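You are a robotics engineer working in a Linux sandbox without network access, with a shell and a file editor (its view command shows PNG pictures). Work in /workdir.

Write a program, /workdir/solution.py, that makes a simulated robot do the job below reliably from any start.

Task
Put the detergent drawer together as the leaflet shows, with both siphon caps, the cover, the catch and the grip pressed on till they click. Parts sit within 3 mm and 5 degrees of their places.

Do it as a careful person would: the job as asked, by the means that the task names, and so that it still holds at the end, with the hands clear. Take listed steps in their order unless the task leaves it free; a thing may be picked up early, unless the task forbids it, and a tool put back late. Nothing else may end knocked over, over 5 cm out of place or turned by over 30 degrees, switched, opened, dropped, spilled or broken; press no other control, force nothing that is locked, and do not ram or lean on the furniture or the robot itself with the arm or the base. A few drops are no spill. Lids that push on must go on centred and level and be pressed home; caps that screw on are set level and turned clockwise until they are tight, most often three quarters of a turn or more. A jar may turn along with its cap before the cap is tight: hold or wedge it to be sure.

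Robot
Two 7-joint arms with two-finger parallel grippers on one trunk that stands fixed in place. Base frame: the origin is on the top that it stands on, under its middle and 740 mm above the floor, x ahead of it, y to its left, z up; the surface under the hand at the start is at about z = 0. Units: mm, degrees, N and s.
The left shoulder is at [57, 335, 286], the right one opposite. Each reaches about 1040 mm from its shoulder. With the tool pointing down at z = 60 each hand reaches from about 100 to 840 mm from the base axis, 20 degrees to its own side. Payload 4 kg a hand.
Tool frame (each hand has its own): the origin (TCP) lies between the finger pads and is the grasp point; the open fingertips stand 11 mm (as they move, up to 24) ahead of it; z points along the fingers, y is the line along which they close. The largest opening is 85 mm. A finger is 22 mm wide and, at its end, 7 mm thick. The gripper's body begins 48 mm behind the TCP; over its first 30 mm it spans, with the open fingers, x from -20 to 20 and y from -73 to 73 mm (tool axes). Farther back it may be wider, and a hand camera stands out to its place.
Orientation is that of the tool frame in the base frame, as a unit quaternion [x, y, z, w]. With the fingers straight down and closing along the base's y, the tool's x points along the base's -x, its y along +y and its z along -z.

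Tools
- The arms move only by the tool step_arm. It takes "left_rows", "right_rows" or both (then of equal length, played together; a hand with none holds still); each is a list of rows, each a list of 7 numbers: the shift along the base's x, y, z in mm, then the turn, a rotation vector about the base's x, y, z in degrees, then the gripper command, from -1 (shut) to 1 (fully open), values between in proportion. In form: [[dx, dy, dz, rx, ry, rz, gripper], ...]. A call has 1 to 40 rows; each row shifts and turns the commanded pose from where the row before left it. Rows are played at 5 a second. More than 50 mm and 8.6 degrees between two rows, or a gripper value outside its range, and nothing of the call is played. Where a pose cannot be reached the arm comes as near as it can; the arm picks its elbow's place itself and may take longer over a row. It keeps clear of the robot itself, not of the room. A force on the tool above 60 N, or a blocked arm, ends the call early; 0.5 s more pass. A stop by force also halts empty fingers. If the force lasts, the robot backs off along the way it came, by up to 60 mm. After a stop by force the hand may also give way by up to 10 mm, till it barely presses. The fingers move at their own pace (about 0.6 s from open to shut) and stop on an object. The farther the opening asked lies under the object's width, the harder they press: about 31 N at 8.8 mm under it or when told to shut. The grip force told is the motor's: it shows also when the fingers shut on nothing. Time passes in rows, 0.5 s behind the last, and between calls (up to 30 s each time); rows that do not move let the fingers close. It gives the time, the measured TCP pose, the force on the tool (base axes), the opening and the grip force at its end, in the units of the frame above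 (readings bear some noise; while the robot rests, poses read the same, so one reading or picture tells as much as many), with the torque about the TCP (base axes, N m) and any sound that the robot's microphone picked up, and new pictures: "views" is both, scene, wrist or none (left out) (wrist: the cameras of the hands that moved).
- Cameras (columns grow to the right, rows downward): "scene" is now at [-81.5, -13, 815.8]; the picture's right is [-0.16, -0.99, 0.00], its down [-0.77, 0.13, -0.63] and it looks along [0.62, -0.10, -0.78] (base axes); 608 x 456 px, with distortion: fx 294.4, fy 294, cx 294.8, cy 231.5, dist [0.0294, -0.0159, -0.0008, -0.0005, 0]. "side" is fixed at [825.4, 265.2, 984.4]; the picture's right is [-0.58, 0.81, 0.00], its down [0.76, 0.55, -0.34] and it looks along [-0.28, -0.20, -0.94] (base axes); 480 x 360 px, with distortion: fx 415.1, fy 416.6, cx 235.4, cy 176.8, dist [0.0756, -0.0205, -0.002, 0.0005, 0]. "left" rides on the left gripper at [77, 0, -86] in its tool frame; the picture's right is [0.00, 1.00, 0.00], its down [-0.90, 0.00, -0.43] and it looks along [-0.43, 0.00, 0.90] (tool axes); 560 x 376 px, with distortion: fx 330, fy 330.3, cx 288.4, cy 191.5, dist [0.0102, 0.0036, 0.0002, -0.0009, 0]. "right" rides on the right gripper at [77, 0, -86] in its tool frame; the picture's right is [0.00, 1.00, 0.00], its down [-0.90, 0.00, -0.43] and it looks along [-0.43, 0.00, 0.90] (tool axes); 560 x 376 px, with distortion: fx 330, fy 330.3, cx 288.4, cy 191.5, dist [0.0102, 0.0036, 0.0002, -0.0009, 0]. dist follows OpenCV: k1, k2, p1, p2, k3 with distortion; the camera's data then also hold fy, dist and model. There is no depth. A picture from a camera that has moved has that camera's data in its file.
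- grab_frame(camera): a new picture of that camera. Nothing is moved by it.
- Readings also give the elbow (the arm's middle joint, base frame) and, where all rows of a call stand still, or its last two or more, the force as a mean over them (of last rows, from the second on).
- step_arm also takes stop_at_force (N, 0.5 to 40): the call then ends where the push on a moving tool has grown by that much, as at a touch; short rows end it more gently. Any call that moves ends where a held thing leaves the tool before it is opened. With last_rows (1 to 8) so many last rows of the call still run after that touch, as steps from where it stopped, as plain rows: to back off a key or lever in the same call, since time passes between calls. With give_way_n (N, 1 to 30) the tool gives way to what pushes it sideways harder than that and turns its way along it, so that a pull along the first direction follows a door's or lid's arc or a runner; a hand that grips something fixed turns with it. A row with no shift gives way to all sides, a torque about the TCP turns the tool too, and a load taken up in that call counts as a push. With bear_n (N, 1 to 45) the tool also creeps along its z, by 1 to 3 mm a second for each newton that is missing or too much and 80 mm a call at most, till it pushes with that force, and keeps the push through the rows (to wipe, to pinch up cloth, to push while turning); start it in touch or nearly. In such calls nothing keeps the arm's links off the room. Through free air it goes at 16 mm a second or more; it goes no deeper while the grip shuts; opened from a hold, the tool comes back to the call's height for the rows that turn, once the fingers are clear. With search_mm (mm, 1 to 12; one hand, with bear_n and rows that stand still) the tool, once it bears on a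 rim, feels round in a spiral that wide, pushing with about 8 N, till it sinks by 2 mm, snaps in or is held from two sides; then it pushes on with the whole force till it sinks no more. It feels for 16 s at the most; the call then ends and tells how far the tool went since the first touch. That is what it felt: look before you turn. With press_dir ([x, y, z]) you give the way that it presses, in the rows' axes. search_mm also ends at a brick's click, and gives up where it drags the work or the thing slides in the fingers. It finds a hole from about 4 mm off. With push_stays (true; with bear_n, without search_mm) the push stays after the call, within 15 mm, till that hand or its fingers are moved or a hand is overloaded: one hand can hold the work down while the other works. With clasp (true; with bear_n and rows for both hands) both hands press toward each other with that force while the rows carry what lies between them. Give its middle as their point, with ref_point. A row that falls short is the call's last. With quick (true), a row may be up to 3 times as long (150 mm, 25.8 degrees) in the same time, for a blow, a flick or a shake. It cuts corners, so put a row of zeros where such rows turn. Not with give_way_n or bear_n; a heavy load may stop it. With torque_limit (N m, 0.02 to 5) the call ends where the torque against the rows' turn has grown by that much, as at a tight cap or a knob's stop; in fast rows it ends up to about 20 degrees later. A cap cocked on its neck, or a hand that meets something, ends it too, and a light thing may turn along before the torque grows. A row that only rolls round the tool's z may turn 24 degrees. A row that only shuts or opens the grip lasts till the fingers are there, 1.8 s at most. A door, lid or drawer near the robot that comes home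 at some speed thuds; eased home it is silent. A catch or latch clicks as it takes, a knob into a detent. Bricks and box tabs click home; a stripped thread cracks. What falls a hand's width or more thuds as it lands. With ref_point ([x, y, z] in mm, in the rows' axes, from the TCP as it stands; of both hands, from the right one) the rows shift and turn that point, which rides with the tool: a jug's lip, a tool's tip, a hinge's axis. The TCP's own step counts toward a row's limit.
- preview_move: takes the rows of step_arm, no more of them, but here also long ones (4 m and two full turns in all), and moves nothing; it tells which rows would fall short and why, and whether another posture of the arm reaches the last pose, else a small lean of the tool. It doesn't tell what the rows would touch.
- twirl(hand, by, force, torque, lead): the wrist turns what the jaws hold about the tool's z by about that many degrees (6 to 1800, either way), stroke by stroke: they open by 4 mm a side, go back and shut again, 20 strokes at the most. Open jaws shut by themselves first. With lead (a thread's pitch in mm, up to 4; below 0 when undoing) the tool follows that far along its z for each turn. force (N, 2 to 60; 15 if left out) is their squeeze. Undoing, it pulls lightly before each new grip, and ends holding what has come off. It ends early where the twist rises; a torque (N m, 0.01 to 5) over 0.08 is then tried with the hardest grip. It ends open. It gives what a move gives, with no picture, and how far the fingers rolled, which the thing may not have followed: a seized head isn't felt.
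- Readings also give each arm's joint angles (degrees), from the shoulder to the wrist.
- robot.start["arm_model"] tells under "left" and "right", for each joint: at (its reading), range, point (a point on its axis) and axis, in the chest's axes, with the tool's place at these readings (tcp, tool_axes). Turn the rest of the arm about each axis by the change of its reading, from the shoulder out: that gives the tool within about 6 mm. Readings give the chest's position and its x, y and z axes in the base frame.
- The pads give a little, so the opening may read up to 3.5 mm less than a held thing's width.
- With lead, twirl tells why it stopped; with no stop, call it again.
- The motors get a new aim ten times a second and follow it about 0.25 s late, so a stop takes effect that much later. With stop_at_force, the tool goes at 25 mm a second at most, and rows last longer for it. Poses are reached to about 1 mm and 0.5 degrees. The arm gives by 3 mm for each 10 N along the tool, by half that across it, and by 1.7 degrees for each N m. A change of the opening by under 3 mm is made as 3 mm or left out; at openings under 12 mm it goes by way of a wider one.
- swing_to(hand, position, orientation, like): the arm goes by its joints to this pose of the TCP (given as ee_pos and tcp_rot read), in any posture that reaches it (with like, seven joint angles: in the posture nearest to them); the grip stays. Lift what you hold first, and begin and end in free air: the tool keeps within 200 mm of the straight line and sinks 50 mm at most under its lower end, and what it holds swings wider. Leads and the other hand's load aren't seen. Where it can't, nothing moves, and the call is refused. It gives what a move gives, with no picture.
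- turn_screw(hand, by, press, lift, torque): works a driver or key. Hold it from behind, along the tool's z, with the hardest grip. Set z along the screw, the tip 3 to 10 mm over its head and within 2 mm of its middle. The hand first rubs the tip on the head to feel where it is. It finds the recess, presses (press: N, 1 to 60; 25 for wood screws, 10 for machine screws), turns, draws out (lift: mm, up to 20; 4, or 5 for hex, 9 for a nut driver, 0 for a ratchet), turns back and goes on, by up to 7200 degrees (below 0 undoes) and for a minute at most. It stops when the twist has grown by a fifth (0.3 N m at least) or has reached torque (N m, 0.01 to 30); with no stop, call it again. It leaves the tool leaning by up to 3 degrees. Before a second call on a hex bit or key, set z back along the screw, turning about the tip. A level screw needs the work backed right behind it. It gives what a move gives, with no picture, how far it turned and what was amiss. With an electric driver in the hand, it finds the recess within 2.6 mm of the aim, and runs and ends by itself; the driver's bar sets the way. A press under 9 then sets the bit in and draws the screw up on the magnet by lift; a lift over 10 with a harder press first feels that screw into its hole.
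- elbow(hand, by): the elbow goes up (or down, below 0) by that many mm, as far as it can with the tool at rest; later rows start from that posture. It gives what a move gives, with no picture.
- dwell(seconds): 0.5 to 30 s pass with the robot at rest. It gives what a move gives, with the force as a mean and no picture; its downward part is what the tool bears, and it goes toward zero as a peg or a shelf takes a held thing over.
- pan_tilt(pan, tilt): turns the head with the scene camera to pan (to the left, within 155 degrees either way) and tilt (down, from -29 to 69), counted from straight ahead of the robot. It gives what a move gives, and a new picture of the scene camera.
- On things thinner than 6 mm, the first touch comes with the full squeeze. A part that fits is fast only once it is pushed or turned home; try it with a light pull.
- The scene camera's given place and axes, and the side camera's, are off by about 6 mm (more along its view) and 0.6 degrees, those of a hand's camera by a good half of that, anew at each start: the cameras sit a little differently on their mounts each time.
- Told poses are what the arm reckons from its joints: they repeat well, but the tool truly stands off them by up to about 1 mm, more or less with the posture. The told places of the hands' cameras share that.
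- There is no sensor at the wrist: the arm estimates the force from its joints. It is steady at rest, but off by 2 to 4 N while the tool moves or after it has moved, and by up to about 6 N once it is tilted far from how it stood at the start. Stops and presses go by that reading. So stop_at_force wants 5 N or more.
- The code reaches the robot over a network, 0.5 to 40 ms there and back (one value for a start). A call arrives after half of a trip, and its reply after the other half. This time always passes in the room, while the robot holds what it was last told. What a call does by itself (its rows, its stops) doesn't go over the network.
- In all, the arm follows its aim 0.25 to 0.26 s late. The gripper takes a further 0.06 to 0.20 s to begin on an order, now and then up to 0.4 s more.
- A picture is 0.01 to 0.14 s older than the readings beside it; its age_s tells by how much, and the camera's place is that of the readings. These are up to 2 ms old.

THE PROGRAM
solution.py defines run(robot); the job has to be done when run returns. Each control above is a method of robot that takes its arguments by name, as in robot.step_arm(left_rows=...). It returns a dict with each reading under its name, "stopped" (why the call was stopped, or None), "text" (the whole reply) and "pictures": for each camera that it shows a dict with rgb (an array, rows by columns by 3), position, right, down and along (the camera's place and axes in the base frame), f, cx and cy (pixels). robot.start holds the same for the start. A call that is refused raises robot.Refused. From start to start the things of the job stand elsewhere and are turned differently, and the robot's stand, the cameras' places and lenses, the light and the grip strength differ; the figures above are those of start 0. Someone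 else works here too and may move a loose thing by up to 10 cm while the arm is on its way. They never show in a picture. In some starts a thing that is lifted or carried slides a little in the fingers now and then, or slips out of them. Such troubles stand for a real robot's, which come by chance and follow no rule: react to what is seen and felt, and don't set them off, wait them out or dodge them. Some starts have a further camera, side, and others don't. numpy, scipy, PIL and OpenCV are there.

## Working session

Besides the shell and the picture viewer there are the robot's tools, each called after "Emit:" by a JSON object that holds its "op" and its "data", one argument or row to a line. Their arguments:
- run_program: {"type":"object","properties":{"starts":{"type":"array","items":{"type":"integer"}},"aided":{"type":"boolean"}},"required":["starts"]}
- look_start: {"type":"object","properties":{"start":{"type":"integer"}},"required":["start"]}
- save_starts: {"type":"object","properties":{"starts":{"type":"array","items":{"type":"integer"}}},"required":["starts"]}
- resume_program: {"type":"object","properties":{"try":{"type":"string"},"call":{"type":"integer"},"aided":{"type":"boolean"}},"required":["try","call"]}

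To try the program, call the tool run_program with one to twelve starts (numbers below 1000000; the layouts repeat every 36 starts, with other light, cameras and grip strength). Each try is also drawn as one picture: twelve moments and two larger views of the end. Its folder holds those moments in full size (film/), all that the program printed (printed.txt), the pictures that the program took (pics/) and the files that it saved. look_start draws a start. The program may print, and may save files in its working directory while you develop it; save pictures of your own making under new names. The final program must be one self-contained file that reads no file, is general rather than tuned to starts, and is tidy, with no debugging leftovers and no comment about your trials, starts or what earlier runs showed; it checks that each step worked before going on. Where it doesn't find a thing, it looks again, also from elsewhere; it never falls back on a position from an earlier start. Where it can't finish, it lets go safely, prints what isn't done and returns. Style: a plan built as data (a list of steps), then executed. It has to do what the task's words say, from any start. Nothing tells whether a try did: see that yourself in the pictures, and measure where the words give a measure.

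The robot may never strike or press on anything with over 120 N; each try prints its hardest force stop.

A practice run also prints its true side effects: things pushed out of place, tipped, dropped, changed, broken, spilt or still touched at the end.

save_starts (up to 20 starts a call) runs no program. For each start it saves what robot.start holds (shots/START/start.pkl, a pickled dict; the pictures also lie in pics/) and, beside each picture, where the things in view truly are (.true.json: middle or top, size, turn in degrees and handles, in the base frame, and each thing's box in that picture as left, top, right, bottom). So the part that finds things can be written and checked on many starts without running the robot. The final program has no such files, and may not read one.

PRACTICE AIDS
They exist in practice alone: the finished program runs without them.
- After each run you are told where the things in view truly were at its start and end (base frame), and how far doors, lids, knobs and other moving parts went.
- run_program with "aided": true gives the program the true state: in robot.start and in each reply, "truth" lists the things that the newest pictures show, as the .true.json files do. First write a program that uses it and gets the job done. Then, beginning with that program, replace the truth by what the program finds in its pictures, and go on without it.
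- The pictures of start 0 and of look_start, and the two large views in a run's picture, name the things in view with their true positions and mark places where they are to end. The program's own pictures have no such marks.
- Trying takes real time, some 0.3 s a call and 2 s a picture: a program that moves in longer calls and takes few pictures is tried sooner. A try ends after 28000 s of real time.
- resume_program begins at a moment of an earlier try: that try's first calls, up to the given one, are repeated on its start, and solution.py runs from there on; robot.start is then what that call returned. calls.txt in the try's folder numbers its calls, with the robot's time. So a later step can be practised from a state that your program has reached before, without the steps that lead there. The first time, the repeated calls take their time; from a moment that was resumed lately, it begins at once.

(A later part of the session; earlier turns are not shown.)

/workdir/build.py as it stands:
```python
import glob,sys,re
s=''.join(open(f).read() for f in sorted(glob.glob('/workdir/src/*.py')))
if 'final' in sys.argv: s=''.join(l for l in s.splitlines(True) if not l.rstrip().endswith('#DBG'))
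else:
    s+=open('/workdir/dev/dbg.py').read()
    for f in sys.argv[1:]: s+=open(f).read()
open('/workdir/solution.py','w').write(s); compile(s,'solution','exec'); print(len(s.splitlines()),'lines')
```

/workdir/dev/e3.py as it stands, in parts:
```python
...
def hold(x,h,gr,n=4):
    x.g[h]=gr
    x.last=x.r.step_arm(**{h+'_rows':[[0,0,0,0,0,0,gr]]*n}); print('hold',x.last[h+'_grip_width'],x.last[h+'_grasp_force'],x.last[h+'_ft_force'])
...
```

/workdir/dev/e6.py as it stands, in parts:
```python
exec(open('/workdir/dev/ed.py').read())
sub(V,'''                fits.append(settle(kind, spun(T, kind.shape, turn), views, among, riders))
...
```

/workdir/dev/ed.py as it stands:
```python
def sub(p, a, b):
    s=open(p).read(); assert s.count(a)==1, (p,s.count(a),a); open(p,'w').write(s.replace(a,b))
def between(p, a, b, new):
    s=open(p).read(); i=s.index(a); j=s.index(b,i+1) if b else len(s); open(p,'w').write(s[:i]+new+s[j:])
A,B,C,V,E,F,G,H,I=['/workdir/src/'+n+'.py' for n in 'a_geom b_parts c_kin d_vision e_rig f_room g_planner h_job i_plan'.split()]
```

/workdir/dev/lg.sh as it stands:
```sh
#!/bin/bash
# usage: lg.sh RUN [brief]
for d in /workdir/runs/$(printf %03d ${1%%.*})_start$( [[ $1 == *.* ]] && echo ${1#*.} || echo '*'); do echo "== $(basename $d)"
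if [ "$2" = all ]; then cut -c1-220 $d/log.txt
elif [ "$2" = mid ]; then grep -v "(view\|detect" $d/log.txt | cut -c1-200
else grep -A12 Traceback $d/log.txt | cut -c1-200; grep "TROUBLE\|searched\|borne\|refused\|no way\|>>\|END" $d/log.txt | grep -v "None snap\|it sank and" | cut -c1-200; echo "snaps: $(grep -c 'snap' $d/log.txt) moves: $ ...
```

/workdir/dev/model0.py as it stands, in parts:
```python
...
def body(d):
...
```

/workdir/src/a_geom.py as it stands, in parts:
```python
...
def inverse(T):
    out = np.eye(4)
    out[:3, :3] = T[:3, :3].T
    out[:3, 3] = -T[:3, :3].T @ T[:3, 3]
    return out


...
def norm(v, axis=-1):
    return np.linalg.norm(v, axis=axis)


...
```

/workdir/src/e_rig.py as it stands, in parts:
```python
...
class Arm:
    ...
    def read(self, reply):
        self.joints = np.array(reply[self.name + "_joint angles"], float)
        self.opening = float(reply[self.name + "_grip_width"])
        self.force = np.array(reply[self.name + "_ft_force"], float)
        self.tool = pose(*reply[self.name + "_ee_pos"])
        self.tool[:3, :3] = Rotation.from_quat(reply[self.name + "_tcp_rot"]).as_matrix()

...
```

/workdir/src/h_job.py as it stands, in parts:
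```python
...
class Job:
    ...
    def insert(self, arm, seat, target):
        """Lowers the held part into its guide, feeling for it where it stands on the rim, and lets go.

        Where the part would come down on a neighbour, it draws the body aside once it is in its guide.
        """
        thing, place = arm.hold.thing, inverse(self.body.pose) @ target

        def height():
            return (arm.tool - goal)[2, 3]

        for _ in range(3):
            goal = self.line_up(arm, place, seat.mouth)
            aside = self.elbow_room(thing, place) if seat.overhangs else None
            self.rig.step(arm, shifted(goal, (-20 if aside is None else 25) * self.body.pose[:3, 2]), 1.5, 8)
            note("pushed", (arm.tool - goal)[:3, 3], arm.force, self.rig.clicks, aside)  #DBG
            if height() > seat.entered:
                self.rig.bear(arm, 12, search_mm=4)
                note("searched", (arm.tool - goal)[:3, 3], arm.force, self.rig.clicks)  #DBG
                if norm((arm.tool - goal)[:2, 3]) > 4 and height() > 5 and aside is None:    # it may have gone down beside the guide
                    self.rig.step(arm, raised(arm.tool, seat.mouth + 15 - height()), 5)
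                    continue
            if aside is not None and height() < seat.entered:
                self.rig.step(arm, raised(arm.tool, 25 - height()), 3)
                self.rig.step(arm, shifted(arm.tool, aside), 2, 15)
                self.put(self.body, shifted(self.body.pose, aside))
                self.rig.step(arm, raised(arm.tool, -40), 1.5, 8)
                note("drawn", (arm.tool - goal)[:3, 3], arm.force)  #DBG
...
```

```bash
cd /workdir; for s in 6 7 11 12 13 14; do dev/lg.sh 25.$s mid | grep "==\|gripped\|TROUBLE\|>>\|END" | cut -c1-150; done
```

```text
== 025_start6
[32 72s] gripped 28.1 28 [ 0.53  0.71 -0.07] [0.7 0.  1.6]
[39 80s]   >> step_arm None thud
[40 81s] TROUBLE the powder comb was dropped for a test
[53 105s] gripped 28.5 28 [0.59 1.14 1.57] [0.9 0.1 3.5]
[81 155s] gripped 28.1 28 [-0.55 -0.01  0.13] [-1.6 -0.4  3.2]
[113 209s] gripped 28.1 28 [ 0.08  0.58 -1.  ] [ 0.6 -0.3 -1.5]
[119 215s]   >> step_arm None thud
[120 216s] TROUBLE the liquid flap was dropped for a test
[135 250s] gripped 28.1 28 [-0.52 -0.82  1.5 ] [0.2 1.2 2.8]
[158 286s] gripped 28.1 28 [-1.97  0.09  0.42] [1.8 1.2 3. ]
[180 325s] END cpu 40.19 pics 32
== 025_start7
[33 72s] gripped 28.0 28 [0.59 0.02 0.28] [-1.7 -1.1  0.7]
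[40 79s] TROUBLE the powder comb was dropped for a test
[53 99s] TROUBLE the powder comb is not where it was
[75 155s] gripped 28.0 28 [ 0.42  0.76 -0.26] [-4.1 -2.1  0. ]
[94 192s]   >> step_arm stopped in row 8 (left hand): it sank and bears again, or is held from two sides; the commanded pose is now the measured one N
[102 203s] TROUBLE the powder comb is not home
[116 227s] TROUBLE the powder comb cannot be gripped as it lies
[135 318s] gripped 66.0 66.24 [0.46 0.22 0.18] [-1.3 -0.3  0.6]
[162 361s] gripped 28.0 28 [-0.74 -1.15 -0.47] [-0.6  0.8  5.3]
[186 412s] TROUBLE the liquid flap is not where it was
[212 492s] gripped 28.0 28.2 [-0.03  0.62 -0.93] [-0.6 -2.6  1.6]
[221 503s] TROUBLE the liquid flap was dropped for a test
[256 579s] gripped 28.0 28 [ 0.13 -0.29 -0.26] [-1.   1.6  3. ]
[277 622s] END cpu 201.51 pics 61
== 025_start11
[33 78s] gripped 28.1 28 [ 0.32 -0.35 -0.3 ] [-0.5  1.2  1.6]
[40 86s] TROUBLE the powder comb was dropped for a test
[70 142s] gripped 28.1 28 [ 0.05  0.19 -1.04] [-0.1 -0.9  0. ]
[106 201s] TROUBLE the liquid flap is not where it was
[163 318s] gripped 28.3 28 [-0.18  0.85 -0.23] [-0.5 -1.   0.2]
[172 328s] TROUBLE the liquid flap was dropped for a test
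[206 392s] gripped 0.0 4 [-0.13 -0.07 -0.07] [-0.6  1.1  2.1]
[208 395s] TROUBLE the liquid flap was not gripped
[227 458s]   >> step_arm stopped in row 1 (left hand): the force on the tool passed its limit at 60 N (the readings are from after the stop); the comm
[227 458s] gripped 19.6 62.17 [  0.9    4.09 -10.56] [3.  0.  2.7]
[233 474s] TROUBLE the body has come along
[307 621s] TROUBLE the liquid flap is nowhere to be seen
[328 691s] gripped 7.2 9.47 [ 0.39 -2.46 -2.91] [-1.1  0.3  6.8]
[334 701s] TROUBLE the body has come along
[362 757s] gripped 0.0 28 [-0.43  0.56 -0.38] [ 0.3 -2.9  0.2]
[364 760s] TROUBLE the liquid flap was not gripped
[386 816s] gripped 28.1 28 [ 0.02 -0.01 -1.34] [-0.9  0.7  2.4]
[411 851s] gripped 28.1 28 [-0.46  0.12 -0.09] [-0.9  1.8  2.7]
[430 888s] END cpu 270.7 pics 98
== 025_start12
[36 88s] gripped 28.1 28 [0.15 0.29 0.32] [-0.3 -2.   1.1]
[43 95s] TROUBLE the powder comb was dropped for a test
[69 142s] TROUBLE the powder comb cannot be gripped as it lies
[84 201s] TROUBLE the powder comb cannot be gripped as it lies
[106 279s] gripped 28.1 28 [-0.66  0.63  0.82] [-0.1 -1.4  2.3]
[134 328s] gripped 28.1 28 [ 0.4  -0.35  0.18] [-1.  -2.3  3.1]
[167 391s] gripped 28.1 28 [ 0.09 -0.17 -0.8 ] [-0.8 -3.7  0.9]
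[174 399s] TROUBLE the liquid flap was dropped for a test
[191 441s] gripped 28.1 28 [-0.8  -0.36  1.08] [-0.9 -1.7  3.1]
[200 451s]   >> step_arm stopped in row 3 (left hand): the held thing left the tool; the commanded pose is now the measured one None
[200 451s] TROUBLE the liquid flap has left the fingers
[215 475s] gripped 28.1 28 [-0.15 -0.07  1.02] [-0.5 -0.3  3.8]
[217 477s]   >> step_arm stopped in row 1 (left hand): the held thing left the tool; the commanded pose is now the measured one None
[217 477s] TROUBLE the liquid flap has left the fingers
[247 534s] gripped 28.1 28 [-0.51  0.06  0.49] [ 0.4 -0.1  2.5]
[267 574s] END cpu 137.65 pics 50
== 025_start13
[36 87s] gripped 28.1 28 [-0.75  0.57 -0.89] [-0.3  0.8 -1.2]
[42 92s]   >> step_arm None thud
[43 94s] TROUBLE the powder comb was dropped for a test
[50 102s] TROUBLE the powder comb is not where it was
[74 175s] gripped 59.2 59.15 [ 0.46 -0.46 -0.11] [-1.   1.5 -0.2]
[103 230s] gripped 28.1 28 [-0.96 -0.43 -0.73] [-1.4  0.7  5. ]
[128 277s] TROUBLE the liquid flap is not where it was
[137 286s] gripped 28.1 28 [-0.1  -0.1  -0.15] [-0.7 -2.1  1.4]
[143 292s]   >> step_arm None thud
[144 293s] TROUBLE the liquid flap was dropped for a test
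[157 318s] gripped 28.1 28 [ 0.71 -0.51  0.92] [1.4 0.7 4.3]
[162 326s]   >> swing_to stopped (left hand): the held thing left the tool; the commanded pose is now the measured one None
[162 326s] TROUBLE the liquid flap has left the fingers
[175 353s] gripped 0.0 28 [-1.14 -0.75  0.85] [ 0.1 -0.8  3.9]
[177 357s] TROUBLE the liquid flap was not gripped
[202 424s] gripped 28.1 28 [ 1.1  -0.45 -0.11] [-1.1  0.7 -0.8]
[231 476s] END cpu 101.6 pics 45
== 025_start14
[32 73s] gripped 27.9 28 [ 0.26  0.67 -0.4 ] [-1.  -0.3  1.5]
[38 79s]   >> step_arm None thud
[39 80s] TROUBLE the powder comb was dropped for a test
[51 95s] gripped 27.9 28 [-1.07 -0.34  0.88] [-1.4  0.2  4.9]
[74 132s] gripped 27.9 28 [ 0.24 -0.18  0.2 ] [-1.1  0.3  1.8]
[81 141s]   >> swing_to stopped (left hand): the held thing left the tool; the commanded pose is now the measured one None
[81 141s] TROUBLE the powder comb has left the fingers
[94 165s] gripped 27.9 28 [-1.46  0.28  0.88] [-2.6  0.   5.8]
[116 194s] gripped 27.9 28 [-0.31 -0.38 -0.2 ] [-1.3 -0.6  4.9]
[145 242s] gripped 27.9 28 [ 0.37 -0.79 -0.57] [-0.6 -0.8  0.7]
[151 248s]   >> step_arm None thud
[152 250s] TROUBLE the liquid flap was dropped for a test
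[162 285s] gripped 58.8 58.91 [-0.32 -0.69  1.25] [-0.5  0.   4.9]
[189 319s] TROUBLE the liquid flap is not where it was
[210 384s] gripped 66.0 66.49 [ 1.31 -0.13  0.77] [-2.9 -1.7  6.3]
[234 423s] TROUBLE the liquid flap is not where it was
[258 492s] gripped 27.9 28 [-0.48  0.59 -0.73] [-1.1 -2.9  7.4]
[281 539s] END cpu 129.35 pics 54
```

```bash
cd /workdir && dev/lg.sh 25.11 mid | sed -n '/^\[172 /,/^\[386 /p' | grep -v "off " | cut -c1-190; dev/lg.sh 25.7 mid | sed -n '/^\[40 /,/^\[135 /p' | cut -c1-190
```

```text
[172 328s] TROUBLE the liquid flap was dropped for a test
[182 339s] measure 0.87 0.84 3705 [-0.79  0.59  0.09] [-0.14  0.1   0.19] -0.4
[188 347s] measure 0.86 0.79 3122 [-0.03 -0.15 -0.28] [ 0.14  0.03 -0.02] -0.68
[192 354s] measure 0.84 0.81 3214 [0.43 0.19 1.07] [-0.14 -0.21  0.07] 0.38
[198 360s] measure 0.94 0.9 3526 [-0.29 -0.26 -0.8 ] [ 0.19  0.09 -0.21] -0.42
[198 360s] tumbled [(0.52, 94, array([461.,  78.,  63.]), 18), (0.5, 75, array([454.,  77.,  60.]), 86), (0.52, 108, array([462.,  78.,  58.]), 60)]
[198 360s]    TRUE liquid flap [451.0, 76.0, 53.0] 61 98.0
[198 360s] MOVE liquid flap left 38 22 4 18 False True [440.38 159.81   3.64]
[206 392s] gripped 0.0 4 [-0.13 -0.07 -0.07] [-0.6  1.1  2.1]
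[208 395s] TROUBLE the liquid flap was not gripped
[212 399s] measure 0.88 0.84 3955 [-2.67 -2.56 -0.04] [-0.52 -0.11 -0.87] -0.46
[215 404s] measure 0.88 0.82 3741 [ 0.6   0.36 -0.19] [ 0.19 -0.05 -0.12] -0.66
[218 411s] measure 0.82 0.79 3720 [0.26 0.58 0.19] [ 0.11 -0.22  0.04] -0.47
[221 418s] measure 0.86 0.77 3559 [-0.14 -0.08  0.16] [0.33 0.17 0.02] -0.3
[221 418s] tumbled [(0.87, 654, array([439., 128.,  29.]), 41), (0.87, 657, array([439., 128.,  29.]), 41), (0.55, 160, array([438., 127.,  31.]), 37)]
[221 418s]    TRUE liquid flap [439.0, 129.0, 29.0] 42 46.0
[221 418s] MOVE liquid flap left 5 5 62.17 76.17 True False [534.81 234.55   1.4 ]
[227 458s]   >> step_arm stopped in row 1 (left hand): the force on the tool passed its limit at 60 N (the readings are from after the stop); the commanded pose is now the measured one None
[227 458s] gripped 19.6 62.17 [  0.9    4.09 -10.56] [3.  0.  2.7]
[230 461s]    TRUE 52 liquid flap tool [-10.28  -1.3  -14.8 ] world [-9.36 -1.46 15.39] tilt 6 41 down [ 0.07 -0.06  1.  ]
[230 461s] measure 0.15 0.15 2997 [-0.08  0.56 -2.58] [-0.1   0.02  0.16] -2.88
[233 474s] TROUBLE the body has come along
[243 489s] measure 0.68 0.66 3586 [-0.23  0.62  0.16] [ 0.36 -0.19  0.01] -0.09
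[249 502s] measure 0.68 0.66 3683 [-0.98 -0.9  -0.84] [-0.08  0.73  0.07] -0.93
[252 510s] measure 0.72 0.7 3351 [-0.03  0.47  0.78] [-0.3  -0.24 -0.01] -0.14
[256 518s] measure 0.79 0.79 3653 [ 0.15 -0.43 -0.36] [ 0.14 -0.07 -0.17] -0.5
[256 518s] tumbled [(0.5, 55, array([428., 163.,  31.]), 29), (0.3, -145, array([428., 162.,  33.]), 10), (0.28, -191, array([433., 168.,  36.]), 9)]
[256 518s]    TRUE liquid flap [427.0, 161.0, 29.0] 43 74.0
[277 561s] measure 0.73 0.72 3637 [ 0.11  0.22 -0.21] [-0.09  0.07  0.14] -0.71
[281 569s] measure 0.67 0.64 3663 [-0.27 -0.25 -0.21] [0.25 0.07 0.02] -0.93
[285 580s] measure 0.67 0.66 3895 [-0.02  0.3   1.03] [-0.45  0.13 -0.06] 0.1
[288 586s] measure 0.74 0.73 4061 [ 0.19 -0.32 -0.68] [ 0.35 -0.3  -0.11] -0.57
[288 586s] tumbled [(0.32, -141, array([436., 169.,  22.]), 154), (0.37, -88, array([438., 170.,  23.]), 152), (0.29, -168, array([429., 171.,  36.]), 8)]
[288 586s]    TRUE liquid flap [427.0, 161.0, 29.0] 43 74.0
[307 621s] TROUBLE the liquid flap is nowhere to be seen
[310 627s] measure 0.72 0.71 3464 [0.04 0.41 0.1 ] [-0.16  0.08  0.13] -0.47
[314 634s] measure 0.68 0.66 3755 [-0.29 -0.19 -0.44] [0.23 0.18 0.04] -0.91
[318 643s] measure 0.67 0.66 3589 [0.18 0.41 1.1 ] [-0.33 -0.12 -0.04] 0.19
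[321 651s] measure 0.8 0.79 3664 [ 0.04 -0.59 -0.62] [ 0.18 -0.13 -0.1 ] -0.44
[321 651s] tumbled [(0.78, 476, array([427., 161.,  29.]), 41), (0.78, 472, array([427., 161.,  29.]), 41), (0.29, -173, array([434., 168.,  35.]), 17)]
[321 651s]    TRUE liquid flap [427.0, 161.0, 29.0] 43 74.0
[321 651s] MOVE liquid flap left 33 20 9.47 23.47 True False [300.  25.   0.]
[328 691s] gripped 7.2 9.47 [ 0.39 -2.46 -2.91] [-1.1  0.3  6.8]
[331 694s]    TRUE 79 liquid flap tool [-4.58  6.24 -0.85] world [ 2.56  6.81 -2.78] tilt 37 41 down [-0.03  0.54  0.84]
[331 694s] measure 0.23 0.22 4087 [ 1.84 -2.45  0.9 ] [-0.41 -0.39  0.14] 0.46
[334 701s] TROUBLE the body has come along
[344 715s] measure 0.81 0.8 3358 [0.67 0.03 0.06] [-0.17  0.32  0.03] -0.5
[348 721s] measure 0.84 0.83 3558 [ 0.12  0.72 -0.69] [0.34 0.05 0.03] -1.19
[351 726s] measure 0.83 0.8 3629 [-0.39  0.12  1.06] [-0.25  0.04  0.06] -0.13
[355 732s] measure 0.85 0.79 3649 [ 0.14 -0.44 -0.51] [ 0.25 -0.19 -0.2 ] -0.63
[355 732s] tumbled [(0.6, 192, array([427., 169.,  29.]), 32), (0.56, 189, array([427., 169.,  32.]), 35), (0.34, -115, array([429., 177.,  34.]), 16)]
[355 732s]    TRUE liquid flap [427.0, 168.0, 30.0] 41 80.0
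[355 732s] MOVE liquid flap left 50 8 28 42 False False [458.5  246.42   2.  ]
[362 757s] gripped 0.0 28 [-0.43  0.56 -0.38] [ 0.3 -2.9  0.2]
[364 760s] TROUBLE the liquid flap was not gripped
[370 768s] measure 0.79 0.77 3341 [1.25 0.22 0.26] [ 0.04 -0.36  0.09] -0.37
[374 780s] measure 0.8 0.79 3405 [-1.   -1.07  0.21] [-0.29  0.26 -0.09] -0.17
[377 788s] measure 0.78 0.77 3591 [ 0.34  0.66 -0.54] [ 0.06 -0.3   0.06] -0.71
[380 795s] measure 0.85 0.78 3780 [ 0.18  0.3  -0.14] [ 0.35  0.15 -0.01] -0.85
[380 795s] tumbled [(0.85, 624, array([428., 168.,  29.]), 40), (0.8, 568, array([428., 168.,  30.]), 38), (0.61, 207, array([428., 168.,  28.]), 32)]
[380 795s]    TRUE liquid flap [427.0, 168.0, 30.0] 41 80.0
[380 795s] MOVE liquid flap left 2 52 28 42 False False [458.5  246.42   2.  ]
[386 816s] gripped 28.1 28 [ 0.02 -0.01 -1.34] [-0.9  0.7  2.4]
[40 79s] TROUBLE the powder comb was dropped for a test
[48 90s] MOVE powder comb left 15 15 28 42 False True [616.46  51.87   3.42]
[53 99s] sight powder comb 0.37 361 [-16.95   0.08   0.  ] [0.01 0.06 3.39]
[53 99s] TROUBLE the powder comb is not where it was
[58 107s] measure 0.93 0.82 676 [0.06 0.19 1.04] [ 0.32  0.44 -0.14] 0.46
[61 113s] measure 0.94 0.77 1015 [-0.1  -0.67 -2.63] [-0.36 -0.41  0.17] -2.16
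[64 122s] measure 0.96 0.93 827 [0.2  0.14 2.02] [0.04 0.25 0.01] -0.15
[67 127s] measure 0.96 0.92 569 [-0.07  0.01 -0.36] [-0.05  0.15 -0.01] -0.51
[67 127s] tumbled [(0.91, 519, array([739.,  40.,  35.]), 55), (0.91, 512, array([739.,  40.,  35.]), 54), (0.91, 525, array([739.,  40.,  35.]), 55)]
[67 127s]    TRUE powder comb [739.0, 41.0, 36.0] 55 -170.0
[67 127s] MOVE powder comb left 62 7 28 42 False True [616.62  51.57   3.29]
[75 155s] gripped 28.0 28 [ 0.42  0.76 -0.26] [-4.1 -2.1  0. ]
[78 158s]    TRUE 18 powder comb tool [ 0.61  0.2  -0.73] world [-0.32 -0.25  0.88] tilt 54 55 down [-0.89 -0.01  0.46]
[78 158s] measure 0.0 0.0 0 [0.   0.   0.51] [ 0.07 -0.43  0.  ] 0.0
[81 162s]    TRUE 19 powder comb tool [ 0.54 -0.61 -0.47] world [-0.27  0.58  0.69] tilt 54 55 down [-0.89 -0.01  0.46]
[88 171s]    TRUE 20 powder comb tool [ 0.98 -0.57 -0.01] world [-0.66  0.91  0.14] tilt 1 0 down [-0.13  0.01  0.99]
[88 171s] in hand 0.95 225 28.0 [ 1.36 -0.01  1.54] [-0.02 -4.09  0.05]
[88 171s] measure 0.92 0.81 2020 [0.37 0.98 0.45] [ 0.23 -0.63  0.02] -0.06
[88 171s] off 4.38
[91 174s]    TRUE 21 powder comb tool [ 1.4  -0.49 -0.77] world [-0.6   1.17  1.03] tilt 3 4 down [-0.2   0.    0.98]
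[91 174s] in hand 0.89 226 28.0 [ 1.47 -0.01  1.37] [-0.06 -4.18  0.12]
[91 174s] measure 0.91 0.7 2214 [-0.09 -0.17 -0.24] [-0.03 -0.   -0.01] -0.3
[91 174s] off 0.12
[93 180s] pushed [-0.37 -0.09 43.09] [ 0.8 -1.8 -1. ] 0 None
[94 192s]   >> step_arm stopped in row 8 (left hand): it sank and bears again, or is held from two sides; the commanded pose is now the measured one None
[94 192s] searched [-2.57  5.91 -1.41] [-1.2 -1.7  0.4] 0
[98 196s] measure 0.92 0.78 2247 [-1.26 -4.3  -0.11] [ 0.02  0.01 -0.84] -0.4
[98 196s] check 0.31 237 [ 1.27 -0.26 -0.03] [-0.07 -0.02 -0.14]
[102 203s] measure 0.91 0.82 3083 [ 0.27  0.17 -0.27] [-0.13 -0.07 -0.01] -0.68
[102 203s] check 0.39 222 [ 0.37 -0.61  0.02] [ 0.95  0.16 -0.01]
[102 203s] TROUBLE the powder comb is not home
[105 206s] measure 0.93 0.86 3101 [-0.33 -0.11  0.06] [-0.07  0.13  0.01] -0.62
[109 212s] measure 0.92 0.9 2576 [-0.25  0.16  0.03] [ 0.19 -0.05  0.01] -0.59
[113 221s] measure 0.9 0.9 3336 [ 0.05 -0.66 -0.19] [-0.31  0.06 -0.03] -0.78
[116 227s] measure 0.94 0.84 3147 [ 0.27  0.1  -0.2 ] [ 0.24 -0.06  0.06] -0.98
[116 227s] tumbled [(0.87, 342, array([611.,  94.,   4.]), 90), (0.72, 294, array([611.,  93.,   8.]), 95), (0.87, 313, array([611.,  94.,   4.]), 90)]
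[116 227s]    TRUE powder comb [611.0, 93.0, 6.0] 90 -85.0
[116 227s] TROUBLE the powder comb cannot be gripped as it lies
[119 260s] measure 0.92 0.86 3434 [0.04 0.52 0.27] [-0.1   0.06 -0.06] -0.71
[122 265s] measure 0.89 0.82 3067 [-0.28  0.1   0.38] [0.18 0.09 0.03] -0.33
[125 273s] measure 0.93 0.89 3522 [ 0.24 -0.51 -0.19] [-0.21 -0.04 -0.06] -0.51
[129 277s] measure 0.94 0.87 3903 [ 0.17 -0.13 -0.35] [ 0.14 -0.12  0.08] -0.86
[129 277s] tumbled [(0.82, 279, array([611.,  94.,   5.]), 91), (0.82, 285, array([611.,  94.,   5.]), 91), (0.83, 287, array([611.,  94.,   5.]), 91)]
[129 277s]    TRUE powder comb [611.0, 93.0, 6.0] 90 -85.0
[129 277s] MOVE powder comb left 2 0 66.24 80.24 True False [725. 142.   2.]
[135 318s] gripped 66.0 66.24 [0.46 0.22 0.18] [-1.3 -0.3  0.6]
```

View /workdir/runs/025_start11/film.png

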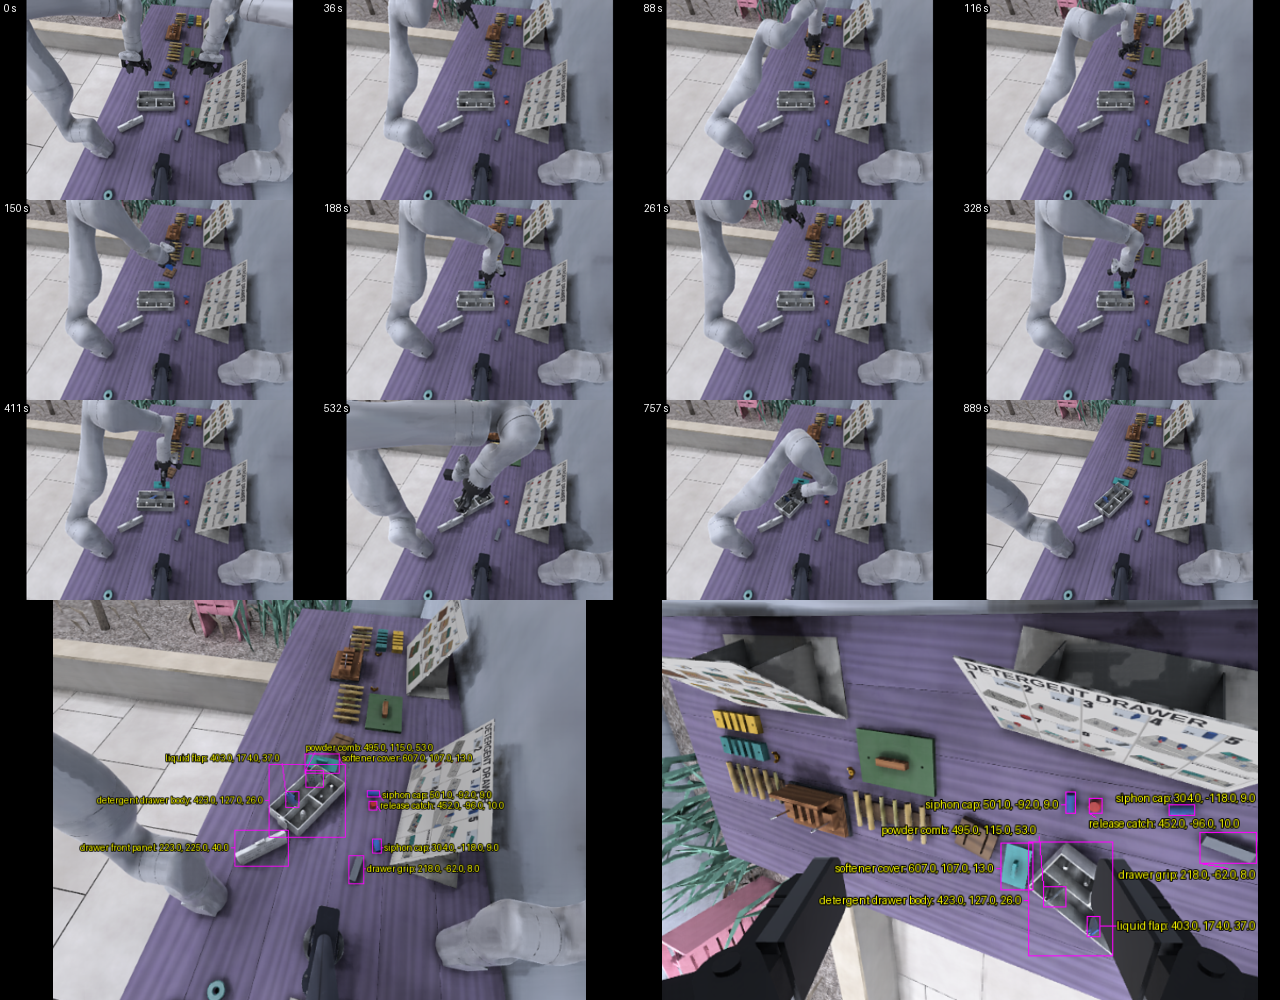

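```bash
cd /workdir && cat > /tmp/e.py <<'E'
exec(open('/workdir/dev/ed.py').read())
sub(H,"        thing, place = arm.hold.thing, inverse(self.body.pose) @ target\n","        thing, place, clicks = arm.hold.thing, inverse(self.body.pose) @ target, self.rig.clicks\n")
sub(H,"if norm((arm.tool - goal)[:2, 3]) > 4 and height() > 5 and aside is None:    # it may have gone down beside the guide",
      "if norm((arm.tool - goal)[:2, 3]) > 4 and self.rig.clicks == clicks and aside is None:    # perhaps beside the guide")
E
python /tmp/e.py && python build.py && grep -h "searched" runs/0{17,18,19,20,22,24}_*/log.txt | cut -c1-100 | head -60
```

```text
2026 lines
[281 545s] searched [ 0.08 -0.06  0.21] [-3.5 -0.3  1.7] 3
[129 282s] searched [-0.74  0.27  1.33] [-3.3 -1.2  7.7] 0
[304 573s] searched [0.24 0.3  2.36] [-0.8 -0.3  1.8] 5
[116 238s] searched [1.25 0.65 1.26] [-2.1  0.9  2.2] 0
[109 241s] searched [ 0.23 -0.86 21.42] [ 0.8 -1.1  1.3] 0
[183 375s] searched [-1.13  5.12 18.31] [-0.3  0.3  4.3] 0
[381 723s] searched [ 4.23 -0.34 -2.79] [-1.5  1.7  4.4] 5
[359 638s] searched [-2.7  -1.3   0.11] [ 0.2 -2.2 -1.3] 5
[322 582s] searched [-0.01 -0.48 -0.23] [ 1.1 -0.7 10.1] 3
[306 551s] searched [2.97 0.91 0.49] [-1.1  5.1  6.4] 3
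[278 547s] searched [ 0.47 -0.15 -0.94] [1.5 0.8 7. ] 3
[607 1125s] searched [ 0.22  0.36 -1.42] [-3.4 -0.1  8.6] 3
[646 1208s] searched [-2.98  4.48 -2.17] [ 1.  -1.4  2.8] 4
[289 536s] searched [ 0.14  0.3  -0.51] [0.3 0.7 2.8] 3
[249 475s] searched [-0.25  0.31  0.63] [-0.4  1.4  3. ] 3
[190 390s] searched [-1.53 -5.41  3.13] [-3.   0.7  1.1] 1
[373 706s] searched [ 0.63  0.06 -1.76] [-1.3 -2.1  1.7] 4
[111 240s] searched [0.94 0.3  1.21] [-2.7  2.4  7.9] 0
[220 477s] searched [0.26 0.   1.29] [1.  1.6 9.1] 1
[354 714s] searched [-0.7  -0.18  0.08] [-0.6 -2.1  2.2] 5
[254 463s] searched [ 1.06 -0.54 -1.07] [-1.2 -0.2  1.2] 3
[250 476s] searched [ 0.28 -1.27  0.18] [-0.6 -1.3  2.1] 3
[273 558s] searched [ 1.59 -0.97 -0.4 ] [-0.4 -1.3  3.3] 3
[184 355s] searched [ 0.75 -0.25  3.08] [-0.9 -1.   2.6] 0
[327 620s] searched [-0.64 -0.04  0.5 ] [-0.8  1.2  1.5] 3
[233 469s] searched [1.29 0.29 3.33] [-0.5  0.4  5.2] 2
[276 539s] searched [ 0.82 -1.02  0.38] [-2.3  0.6 -0.2] 3
[215 407s] searched [-1.54 -1.16 -1.17] [1.8 1.5 0.9] 4
[282 526s] searched [-1.3  -0.6  -2.42] [1.9 0.2 8.2] 4
[173 350s] searched [0.09 0.52 1.46] [0.2 0.  5.6] 1
[244 474s] searched [-0.16 -0.88 -0.12] [-0.3 -0.3 -2.9] 3
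[279 536s] searched [-3.58 -2.24 -2.09] [-0.7 -0.1 -1.6] 4
[322 616s] searched [ 0.67 -0.43 -2.68] [0.5 0.7 1. ] 4
[274 502s] searched [0.81 0.83 0.79] [-0.3  2.4  3.4] 5
[264 465s] searched [ 0.68 -0.2   0.09] [ 0.9  0.9 -0.1] 3
[188 369s] searched [ 0.84 -0.07  2.57] [-1.7 -0.9  7.1] 0
[259 516s] searched [0.04 0.37 1.5 ] [-1.9  3.   1.6] 1
[328 629s] searched [-0.05 -0.69 -0.56] [-2.   1.   3.7] 3
[199 358s] searched [-0.3  -5.39 20.4 ] [-0.1  0.   2.4] 1
[140 265s] searched [-0.07 -0.28 31.59] [-2.   1.3  9.4] 0
[302 533s] searched [ 0.31  0.34 -0.27] [ 0.5 -1.  -0.5] 3
[337 610s] searched [-0.53  0.33 -2.35] [1.8 0.4 6.4] 4
[341 622s] searched [-1.08 -0.19 -2.51] [-2.1  0.7 -2.1] 5
[249 455s] searched [ 0.19 -0.15  0.25] [-0.8  0.8 -0.1] 3
[227 406s] searched [ 0.52 -0.42 -0.94] [ 0.9 -1.6  2.4] 3
[268 476s] searched [-0.12  0.08 -2.69] [-0.1 -1.1  0.5] 4
[230 413s] searched [ 0.1  -0.09  1.32] [-1.3 -1.   0.7] 1
[555 1033s] searched [-0.82 -0.   -1.01] [ 0.4 -0.4  2.2] 4
[185 360s] searched [0.26 0.48 2.15] [-1.9 -1.1  8. ] 0
[441 776s] searched [-1.39  5.01 -0.59] [-2.7 -1.   1.6] 3
[238 444s] searched [ 0.26  4.39 -1.92] [-1.6 -0.9  0.3] 0
[466 857s] searched [-0.05  1.03  0.21] [-1.9  0.2  9. ] 3
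[97 220s] searched [ 7.3   0.43 -2.67] [-0.9 -0.8  2.2] 0
```

```bash
cd /workdir && cat src/a_geom.py src/c_kin.py; sed -n 1,24p src/e_rig.py
```

```text
"""Assembles a washing machine's detergent drawer with two arms.

The parts are found by fitting solid models to the cameras' pictures.  Each step of PLAN is carried out by
choosing a hand and a grasp that reach both the part and its seat (setting the part down in between where
none does), measuring part and seat once more just before they meet, and checking the outcome.
Lengths are in mm, angles in degrees, poses are 4 x 4 matrices in the base frame.
"""
import contextlib
import copy
import functools
import itertools
from dataclasses import dataclass, field

import cv2
import numpy as np
from scipy import ndimage
from scipy.spatial.transform import Rotation


class Failed(Exception):
    """An attempt did not work; the step may be tried again."""


# ---------------------------------------------------------------- poses and solids

def pose(x=0.0, y=0.0, z=0.0, rx=0.0, ry=0.0, rz=0.0):
    """A shift, and a turn given as a rotation vector."""
    T = np.eye(4)
    T[:3, :3] = cv2.Rodrigues(np.radians([rx, ry, rz]))[0]
    T[:3, 3] = x, y, z
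    return T


def inverse(T):
    out = np.eye(4)
    out[:3, :3] = T[:3, :3].T
    out[:3, 3] = -T[:3, :3].T @ T[:3, 3]
    return out


def apply(T, points):
    return np.asarray(points, float) @ T[:3, :3].T + T[:3, 3]


def shifted(T, by):
    out = T.copy()
    out[:3, 3] += by
    return out


def raised(T, by):
    return shifted(T, (0, 0, by))


def turn_between(A, B):
    """The rotation vector, in base axes, that turns pose A into pose B."""
    return Rotation.from_matrix(B[:3, :3] @ A[:3, :3].T).as_rotvec(degrees=True)


def norm(v, axis=-1):
    return np.linalg.norm(v, axis=axis)


def unit(v):
    v = np.asarray(v, float)
    return v / np.maximum(norm(v)[..., None], 1e-9)


def angle(a, b):
    return np.degrees(np.arccos(np.clip(np.dot(unit(a), unit(b)), -1, 1)))


def heading(v):
    return np.degrees(np.arctan2(v[1], v[0]))


def wrap(degrees):
    return (np.asarray(degrees) + 180) % 360 - 180


class Solid:
    """A convex solid about (x, y), lofted through sections (z, half length, half width, corner radius)."""

    def __init__(self, x, y, sections, frame=None):
        smooth = 7 if sections[0][3] > 3 else 3 if sections[0][3] else 1
        rings = []
        for z, hx, hy, r in sections:
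            ring = []
            for k, (sx, sy) in enumerate(((1, 1), (-1, 1), (-1, -1), (1, -1))):
                for a in np.radians(90 * k + 90 * (np.arange(smooth) + 0.5) / smooth):
                    ring.append((x + sx * (hx - r) + 1.003 * r * np.cos(a), y + sy * (hy - r) + 1.003 * r * np.sin(a), z))
            rings.append(ring)
        rings = apply(np.eye(4) if frame is None else frame, rings)
        up = np.array([0, 0, 1.0]) if frame is None else frame[:3, 2]
        following = np.roll(rings, -1, 1)
        sides = unit(np.cross(following[:-1] - rings[:-1], rings[1:] - rings[:-1]))
        caps = np.broadcast_to(up, sides[:1].shape)
        bands = np.concatenate([-caps, sides, caps])
        self.corners = rings.reshape(-1, 3)
        self.normals = np.vstack([sides.reshape(-1, 3), -up, up])
        self.offsets = np.r_[(sides * rings[:-1]).sum(-1).ravel(), -up @ rings[0, 0], up @ rings[-1, 0]]
        self.edges = np.vstack([np.stack([rings, following, bands[:-1], bands[1:]], 2).reshape(-1, 4, 3),
                                np.stack([rings[:-1], rings[1:], np.roll(sides, 1, 1), sides], 2).reshape(-1, 4, 3)])

    def moved(self, T):
        other = copy.copy(self)
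        other.corners, other.normals = apply(T, self.corners), self.normals @ T[:3, :3].T
        other.offsets = self.offsets + other.normals @ T[:3, 3]
        other.edges = np.hstack([apply(T, self.edges[:, :2]), self.edges[:, 2:] @ T[:3, :3].T])
        return other

    def distance(self, points):
        """A lower bound of the distance to the solid, below zero inside."""
        return (points @ self.normals.T - self.offsets).max(-1)

    def hides(self, eye, points, margin=0.0):
        start = self.normals @ eye - self.offsets - margin
        slope = (points - eye) @ self.normals.T
        slope[np.abs(slope) < 1e-9] = 1e-9
        t = -start / slope
        enter = np.where(slope < 0, t, 0).max(1)
        leave = np.where(slope > 0, t, 1).min(1)
        return np.maximum(enter, 0) < np.minimum(leave, 1)


def block(x0, x1, y0, y1, z0, z1, radius=0.0, top=(0, 0), bottom=(0, 0), frame=None):
    """A box with rounded upright edges; top and bottom are chamfers: (inset along x, inset along y)."""
    hx, hy = abs(x1 - x0) / 2, abs(y1 - y0) / 2

    def end(z, chamfer, inward):
        sections = [(z, hx - chamfer[0], hy - chamfer[1], max(radius - max(chamfer), min(radius, 0.3)))]
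        return sections + [(z + inward * max(chamfer), hx, hy, radius)] * bool(max(chamfer))
    return Solid((x0 + x1) / 2, (y0 + y1) / 2, end(z0, bottom, 1) + end(z1, top, -1)[::-1], frame)


def rod(x, y, radius, z0, z1, chamfer=(0, 0)):
    """An upright cylinder; the chamfer at its top is (inset, height)."""
    rings = [(z0, radius), (z1 - chamfer[1], radius)] + [(z1, radius - chamfer[0])] * any(chamfer)
    return Solid(x, y, [(z, r, r, r) for z, r in rings])


def edge_points(edges, spacing):
    """Points along edges (start, end, normals of the two faces), with their directions and those normals."""
    counts = np.ceil(norm(edges[:, 1] - edges[:, 0]) / spacing - 0.37).clip(1).astype(int)
    share = np.concatenate([(np.arange(n) + 0.5) / n for n in counts])[:, None]
    edges = np.repeat(edges, counts, 0)
    steps = (edges[:, 1] - edges[:, 0]) / np.repeat(counts, counts)[:, None]
    return edges[:, 0] + share * (edges[:, 1] - edges[:, 0]), steps, edges[:, 2:]


class Shape:
    """Convex solids joined into one thing, with points along its outward edges and along marks on its faces."""

    def __init__(self, *solids, spacing=2.0, marks=None):
        self.solids = solids
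        self.corners = np.vstack([s.corners for s in solids])
        self.low, self.high = self.corners.min(0), self.corners.max(0)
        self.middle = (self.low + self.high) / 2
        self.radius = norm(self.corners - self.middle).max()
        points, steps, faces = edge_points(np.vstack([s.edges for s in solids]), spacing)
        bare = np.min([self.distance(points + 0.2 * faces[:, k] - 0.06 * faces[:, 1 - k]) for k in (0, 1)], 0) > 0
        outline = [(points[bare], steps[bare], faces[bare])] + ([] if marks is None else [edge_points(marks, spacing / 2)])
        self.points, self.steps, self.faces = (np.concatenate(a) for a in zip(*outline))
        self.marked = np.arange(len(self.points)) >= bare.sum()
        self.sharp = (self.faces[:, 0] * self.faces[:, 1]).sum(1) < 0.6

    def distance(self, points):
        return np.min([s.distance(points) for s in self.solids], 0)

    def filling(self):
        """Points spread evenly through the thing, and the volume that each stands for."""
        points = np.random.default_rng(0).uniform(self.low, self.high, (3000, 3))
        return points[self.distance(points) < 0], np.prod(self.high - self.low) / len(points)

    def hides(self, eye, points, margin=0.0):
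        return np.any([s.hides(eye, points, margin) for s in self.solids], 0)

    def seen_from(self, eye):
        """Which edge points show from eye."""
        facing = np.einsum("nkj,nj->nk", self.faces, unit(eye - self.points))
        shown = (facing > 0).sum(1)
        index = np.flatnonzero(np.where(self.marked, facing[:, 0] > 0.25, (shown == 1) | (shown == 2) & self.sharp))
        return index[~self.hides(eye, self.points[index] + 0.15 * unit(self.faces[index].sum(1)))]


# ---------------------------------------------------------------- arm kinematics

def about_z(degrees):
    c, s = np.cos(np.radians(degrees)), np.sin(np.radians(degrees))
    return np.array([[c, -s, 0], [s, c, 0], [0, 0, 1]])


def about_y(degrees):
    c, s = np.cos(np.radians(degrees)), np.sin(np.radians(degrees))
    return np.array([[c, 0, s], [0, 1, 0], [-s, 0, c]])


class Chain:
    """The joints of one arm: shoulder (three), elbow, wrist (three)."""

    def __init__(self, model, chest):
        self.limits = np.array(model["range"], float)
        self.axes = unit(model["axis"]) @ chest[:3, :3].T
        self.points = apply(chest, model["point"])
        self.tool = pose(*model["tcp"])
        self.tool[:3, :3] = Rotation.from_matrix(np.array(model["tool_axes"]).T).as_matrix()
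        self.tool = chest @ self.tool
        self.tool, self.points, self.axes = self.forward(-np.array(model["at"]))
        self.signs = np.sign(self.axes[np.arange(7), [2, 1, 2, 1, 2, 1, 2]])
        self.shoulder = np.r_[self.points[0, :2], self.points[1, 2]]
        self.upper, self.fore, self.hand = np.diff(np.r_[self.points[1::2, 2], self.tool[2, 3]])

    def forward(self, joints):
        """The tool's pose, and a point on each joint's axis with its direction."""
        R, t, points, axes = np.eye(3), np.zeros(3), [], []
        for axis, point, q in zip(self.axes, self.points, np.radians(joints)):
            points.append(R @ point + t)
            axes.append(R @ axis)
            R = R @ cv2.Rodrigues(axis * q)[0]
            t = points[-1] - R @ point
        T = np.eye(4)
        T[:3, :3], T[:3, 3] = R, t
        return T @ self.tool, np.array(points), np.array(axes)

    def follow(self, joints, goal, rounds=3, keep=None):
        """The joints that reach goal with the least motion from these; joint number keep stays."""
        joints = np.array(joints, float)
        for _ in range(rounds):
            T, points, axes = self.forward(joints)
            J = np.hstack([np.cross(axes, T[:3, 3] - points) / 300, axes]).T
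            if keep is not None:
                J[:, keep] = 0
            error = np.r_[(goal[:3, 3] - T[:3, 3]) / 300, cv2.Rodrigues(goal[:3, :3] @ T[:3, :3].T)[0].ravel()]
            joints += np.degrees(J.T @ np.linalg.solve(J @ J.T + 1e-4 * np.eye(6), error))
        return joints

    def posture(self, goal, swivel):
        """Nearly the joints that reach goal with the elbow up and the upper arm rolled by swivel, or None."""
        reach = goal[:3, 3] - self.hand * goal[:3, 2] - self.shoulder
        bend = (reach @ reach - self.upper ** 2 - self.fore ** 2) / (2 * self.upper * self.fore)
        if abs(bend) >= 1:
            return None
        bend = np.degrees(np.arccos(bend))
        v = about_z(swivel) @ ([0, 0, self.upper] + about_y(bend)[:, 2] * self.fore)
        ahead = reach[:2] @ reach[:2] - v[1] ** 2
        if ahead < 100:
            return None
        first = wrap(heading(reach) - heading((np.sqrt(ahead), v[1])))
        second = heading((reach[2], np.sqrt(ahead))) - heading((v[2], v[0]))
        R = (about_z(first) @ about_y(second) @ about_z(swivel) @ about_y(bend)).T @ goal[:3, :3] @ self.tool[:3, :3].T
        side = 1 if R[0, 2] > -0.5 * np.hypot(R[0, 2], R[1, 2]) else -1
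        wrist = heading(side * R[:2, 2]), side * angle(R[:, 2], (0, 0, 1)), heading(side * R[2, :2] * (-1, 1))
        return np.r_[first, second, swivel, bend, wrist] * self.signs

    def brought(self, joints, position):
        """The joints that bring the tool to position while the wrist stays as it is."""
        joints, used = np.array(joints, float), [0, 1, 3]
        for _ in range(12):
            T, points, axes = self.forward(joints)
            error = position - T[:3, 3]
            if norm(error) < 1:
                break
            J = np.cross(axes, T[:3, 3] - points)[used].T
            joints[used] += np.degrees(J.T @ np.linalg.solve(J @ J.T + 900 * np.eye(3), error * min(1, 80 / norm(error))))
        return joints

    def lifted(self, joints, by):
        return self.brought(joints, self.forward(joints)[0][:3, 3] + (0, 0, by))

    def slack(self, joints):
        """How far the joints are from their nearest limit, or from a stretched elbow."""
        return min((joints - self.limits[:, 0]).min(), (self.limits[:, 1] - joints).min(), joints[3] - 12)

    def ease(self, joints):
        """The slack for straight moves of the tool, which also need a bent wrist."""
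        return min(self.slack(joints), abs(joints[5]) - 6)


# ---------------------------------------------------------------- the robot

@dataclass
class Hold:
    """A part in the fingers, with its pose in the tool's frame as taken, after its last slide, and as last seen.

    It slides the way that it is pulled; down is that way's angle about the tool's y when it was taken.
    """
    thing: Thing
    width: float
    down: float
    taken: np.ndarray
    settled: np.ndarray
    seen: np.ndarray
    image: np.ndarray = None
    poor: bool = False


class Arm:
    """One arm: its readings, its camera's calibration, and what it holds."""

    def __init__(self, name, start):
```

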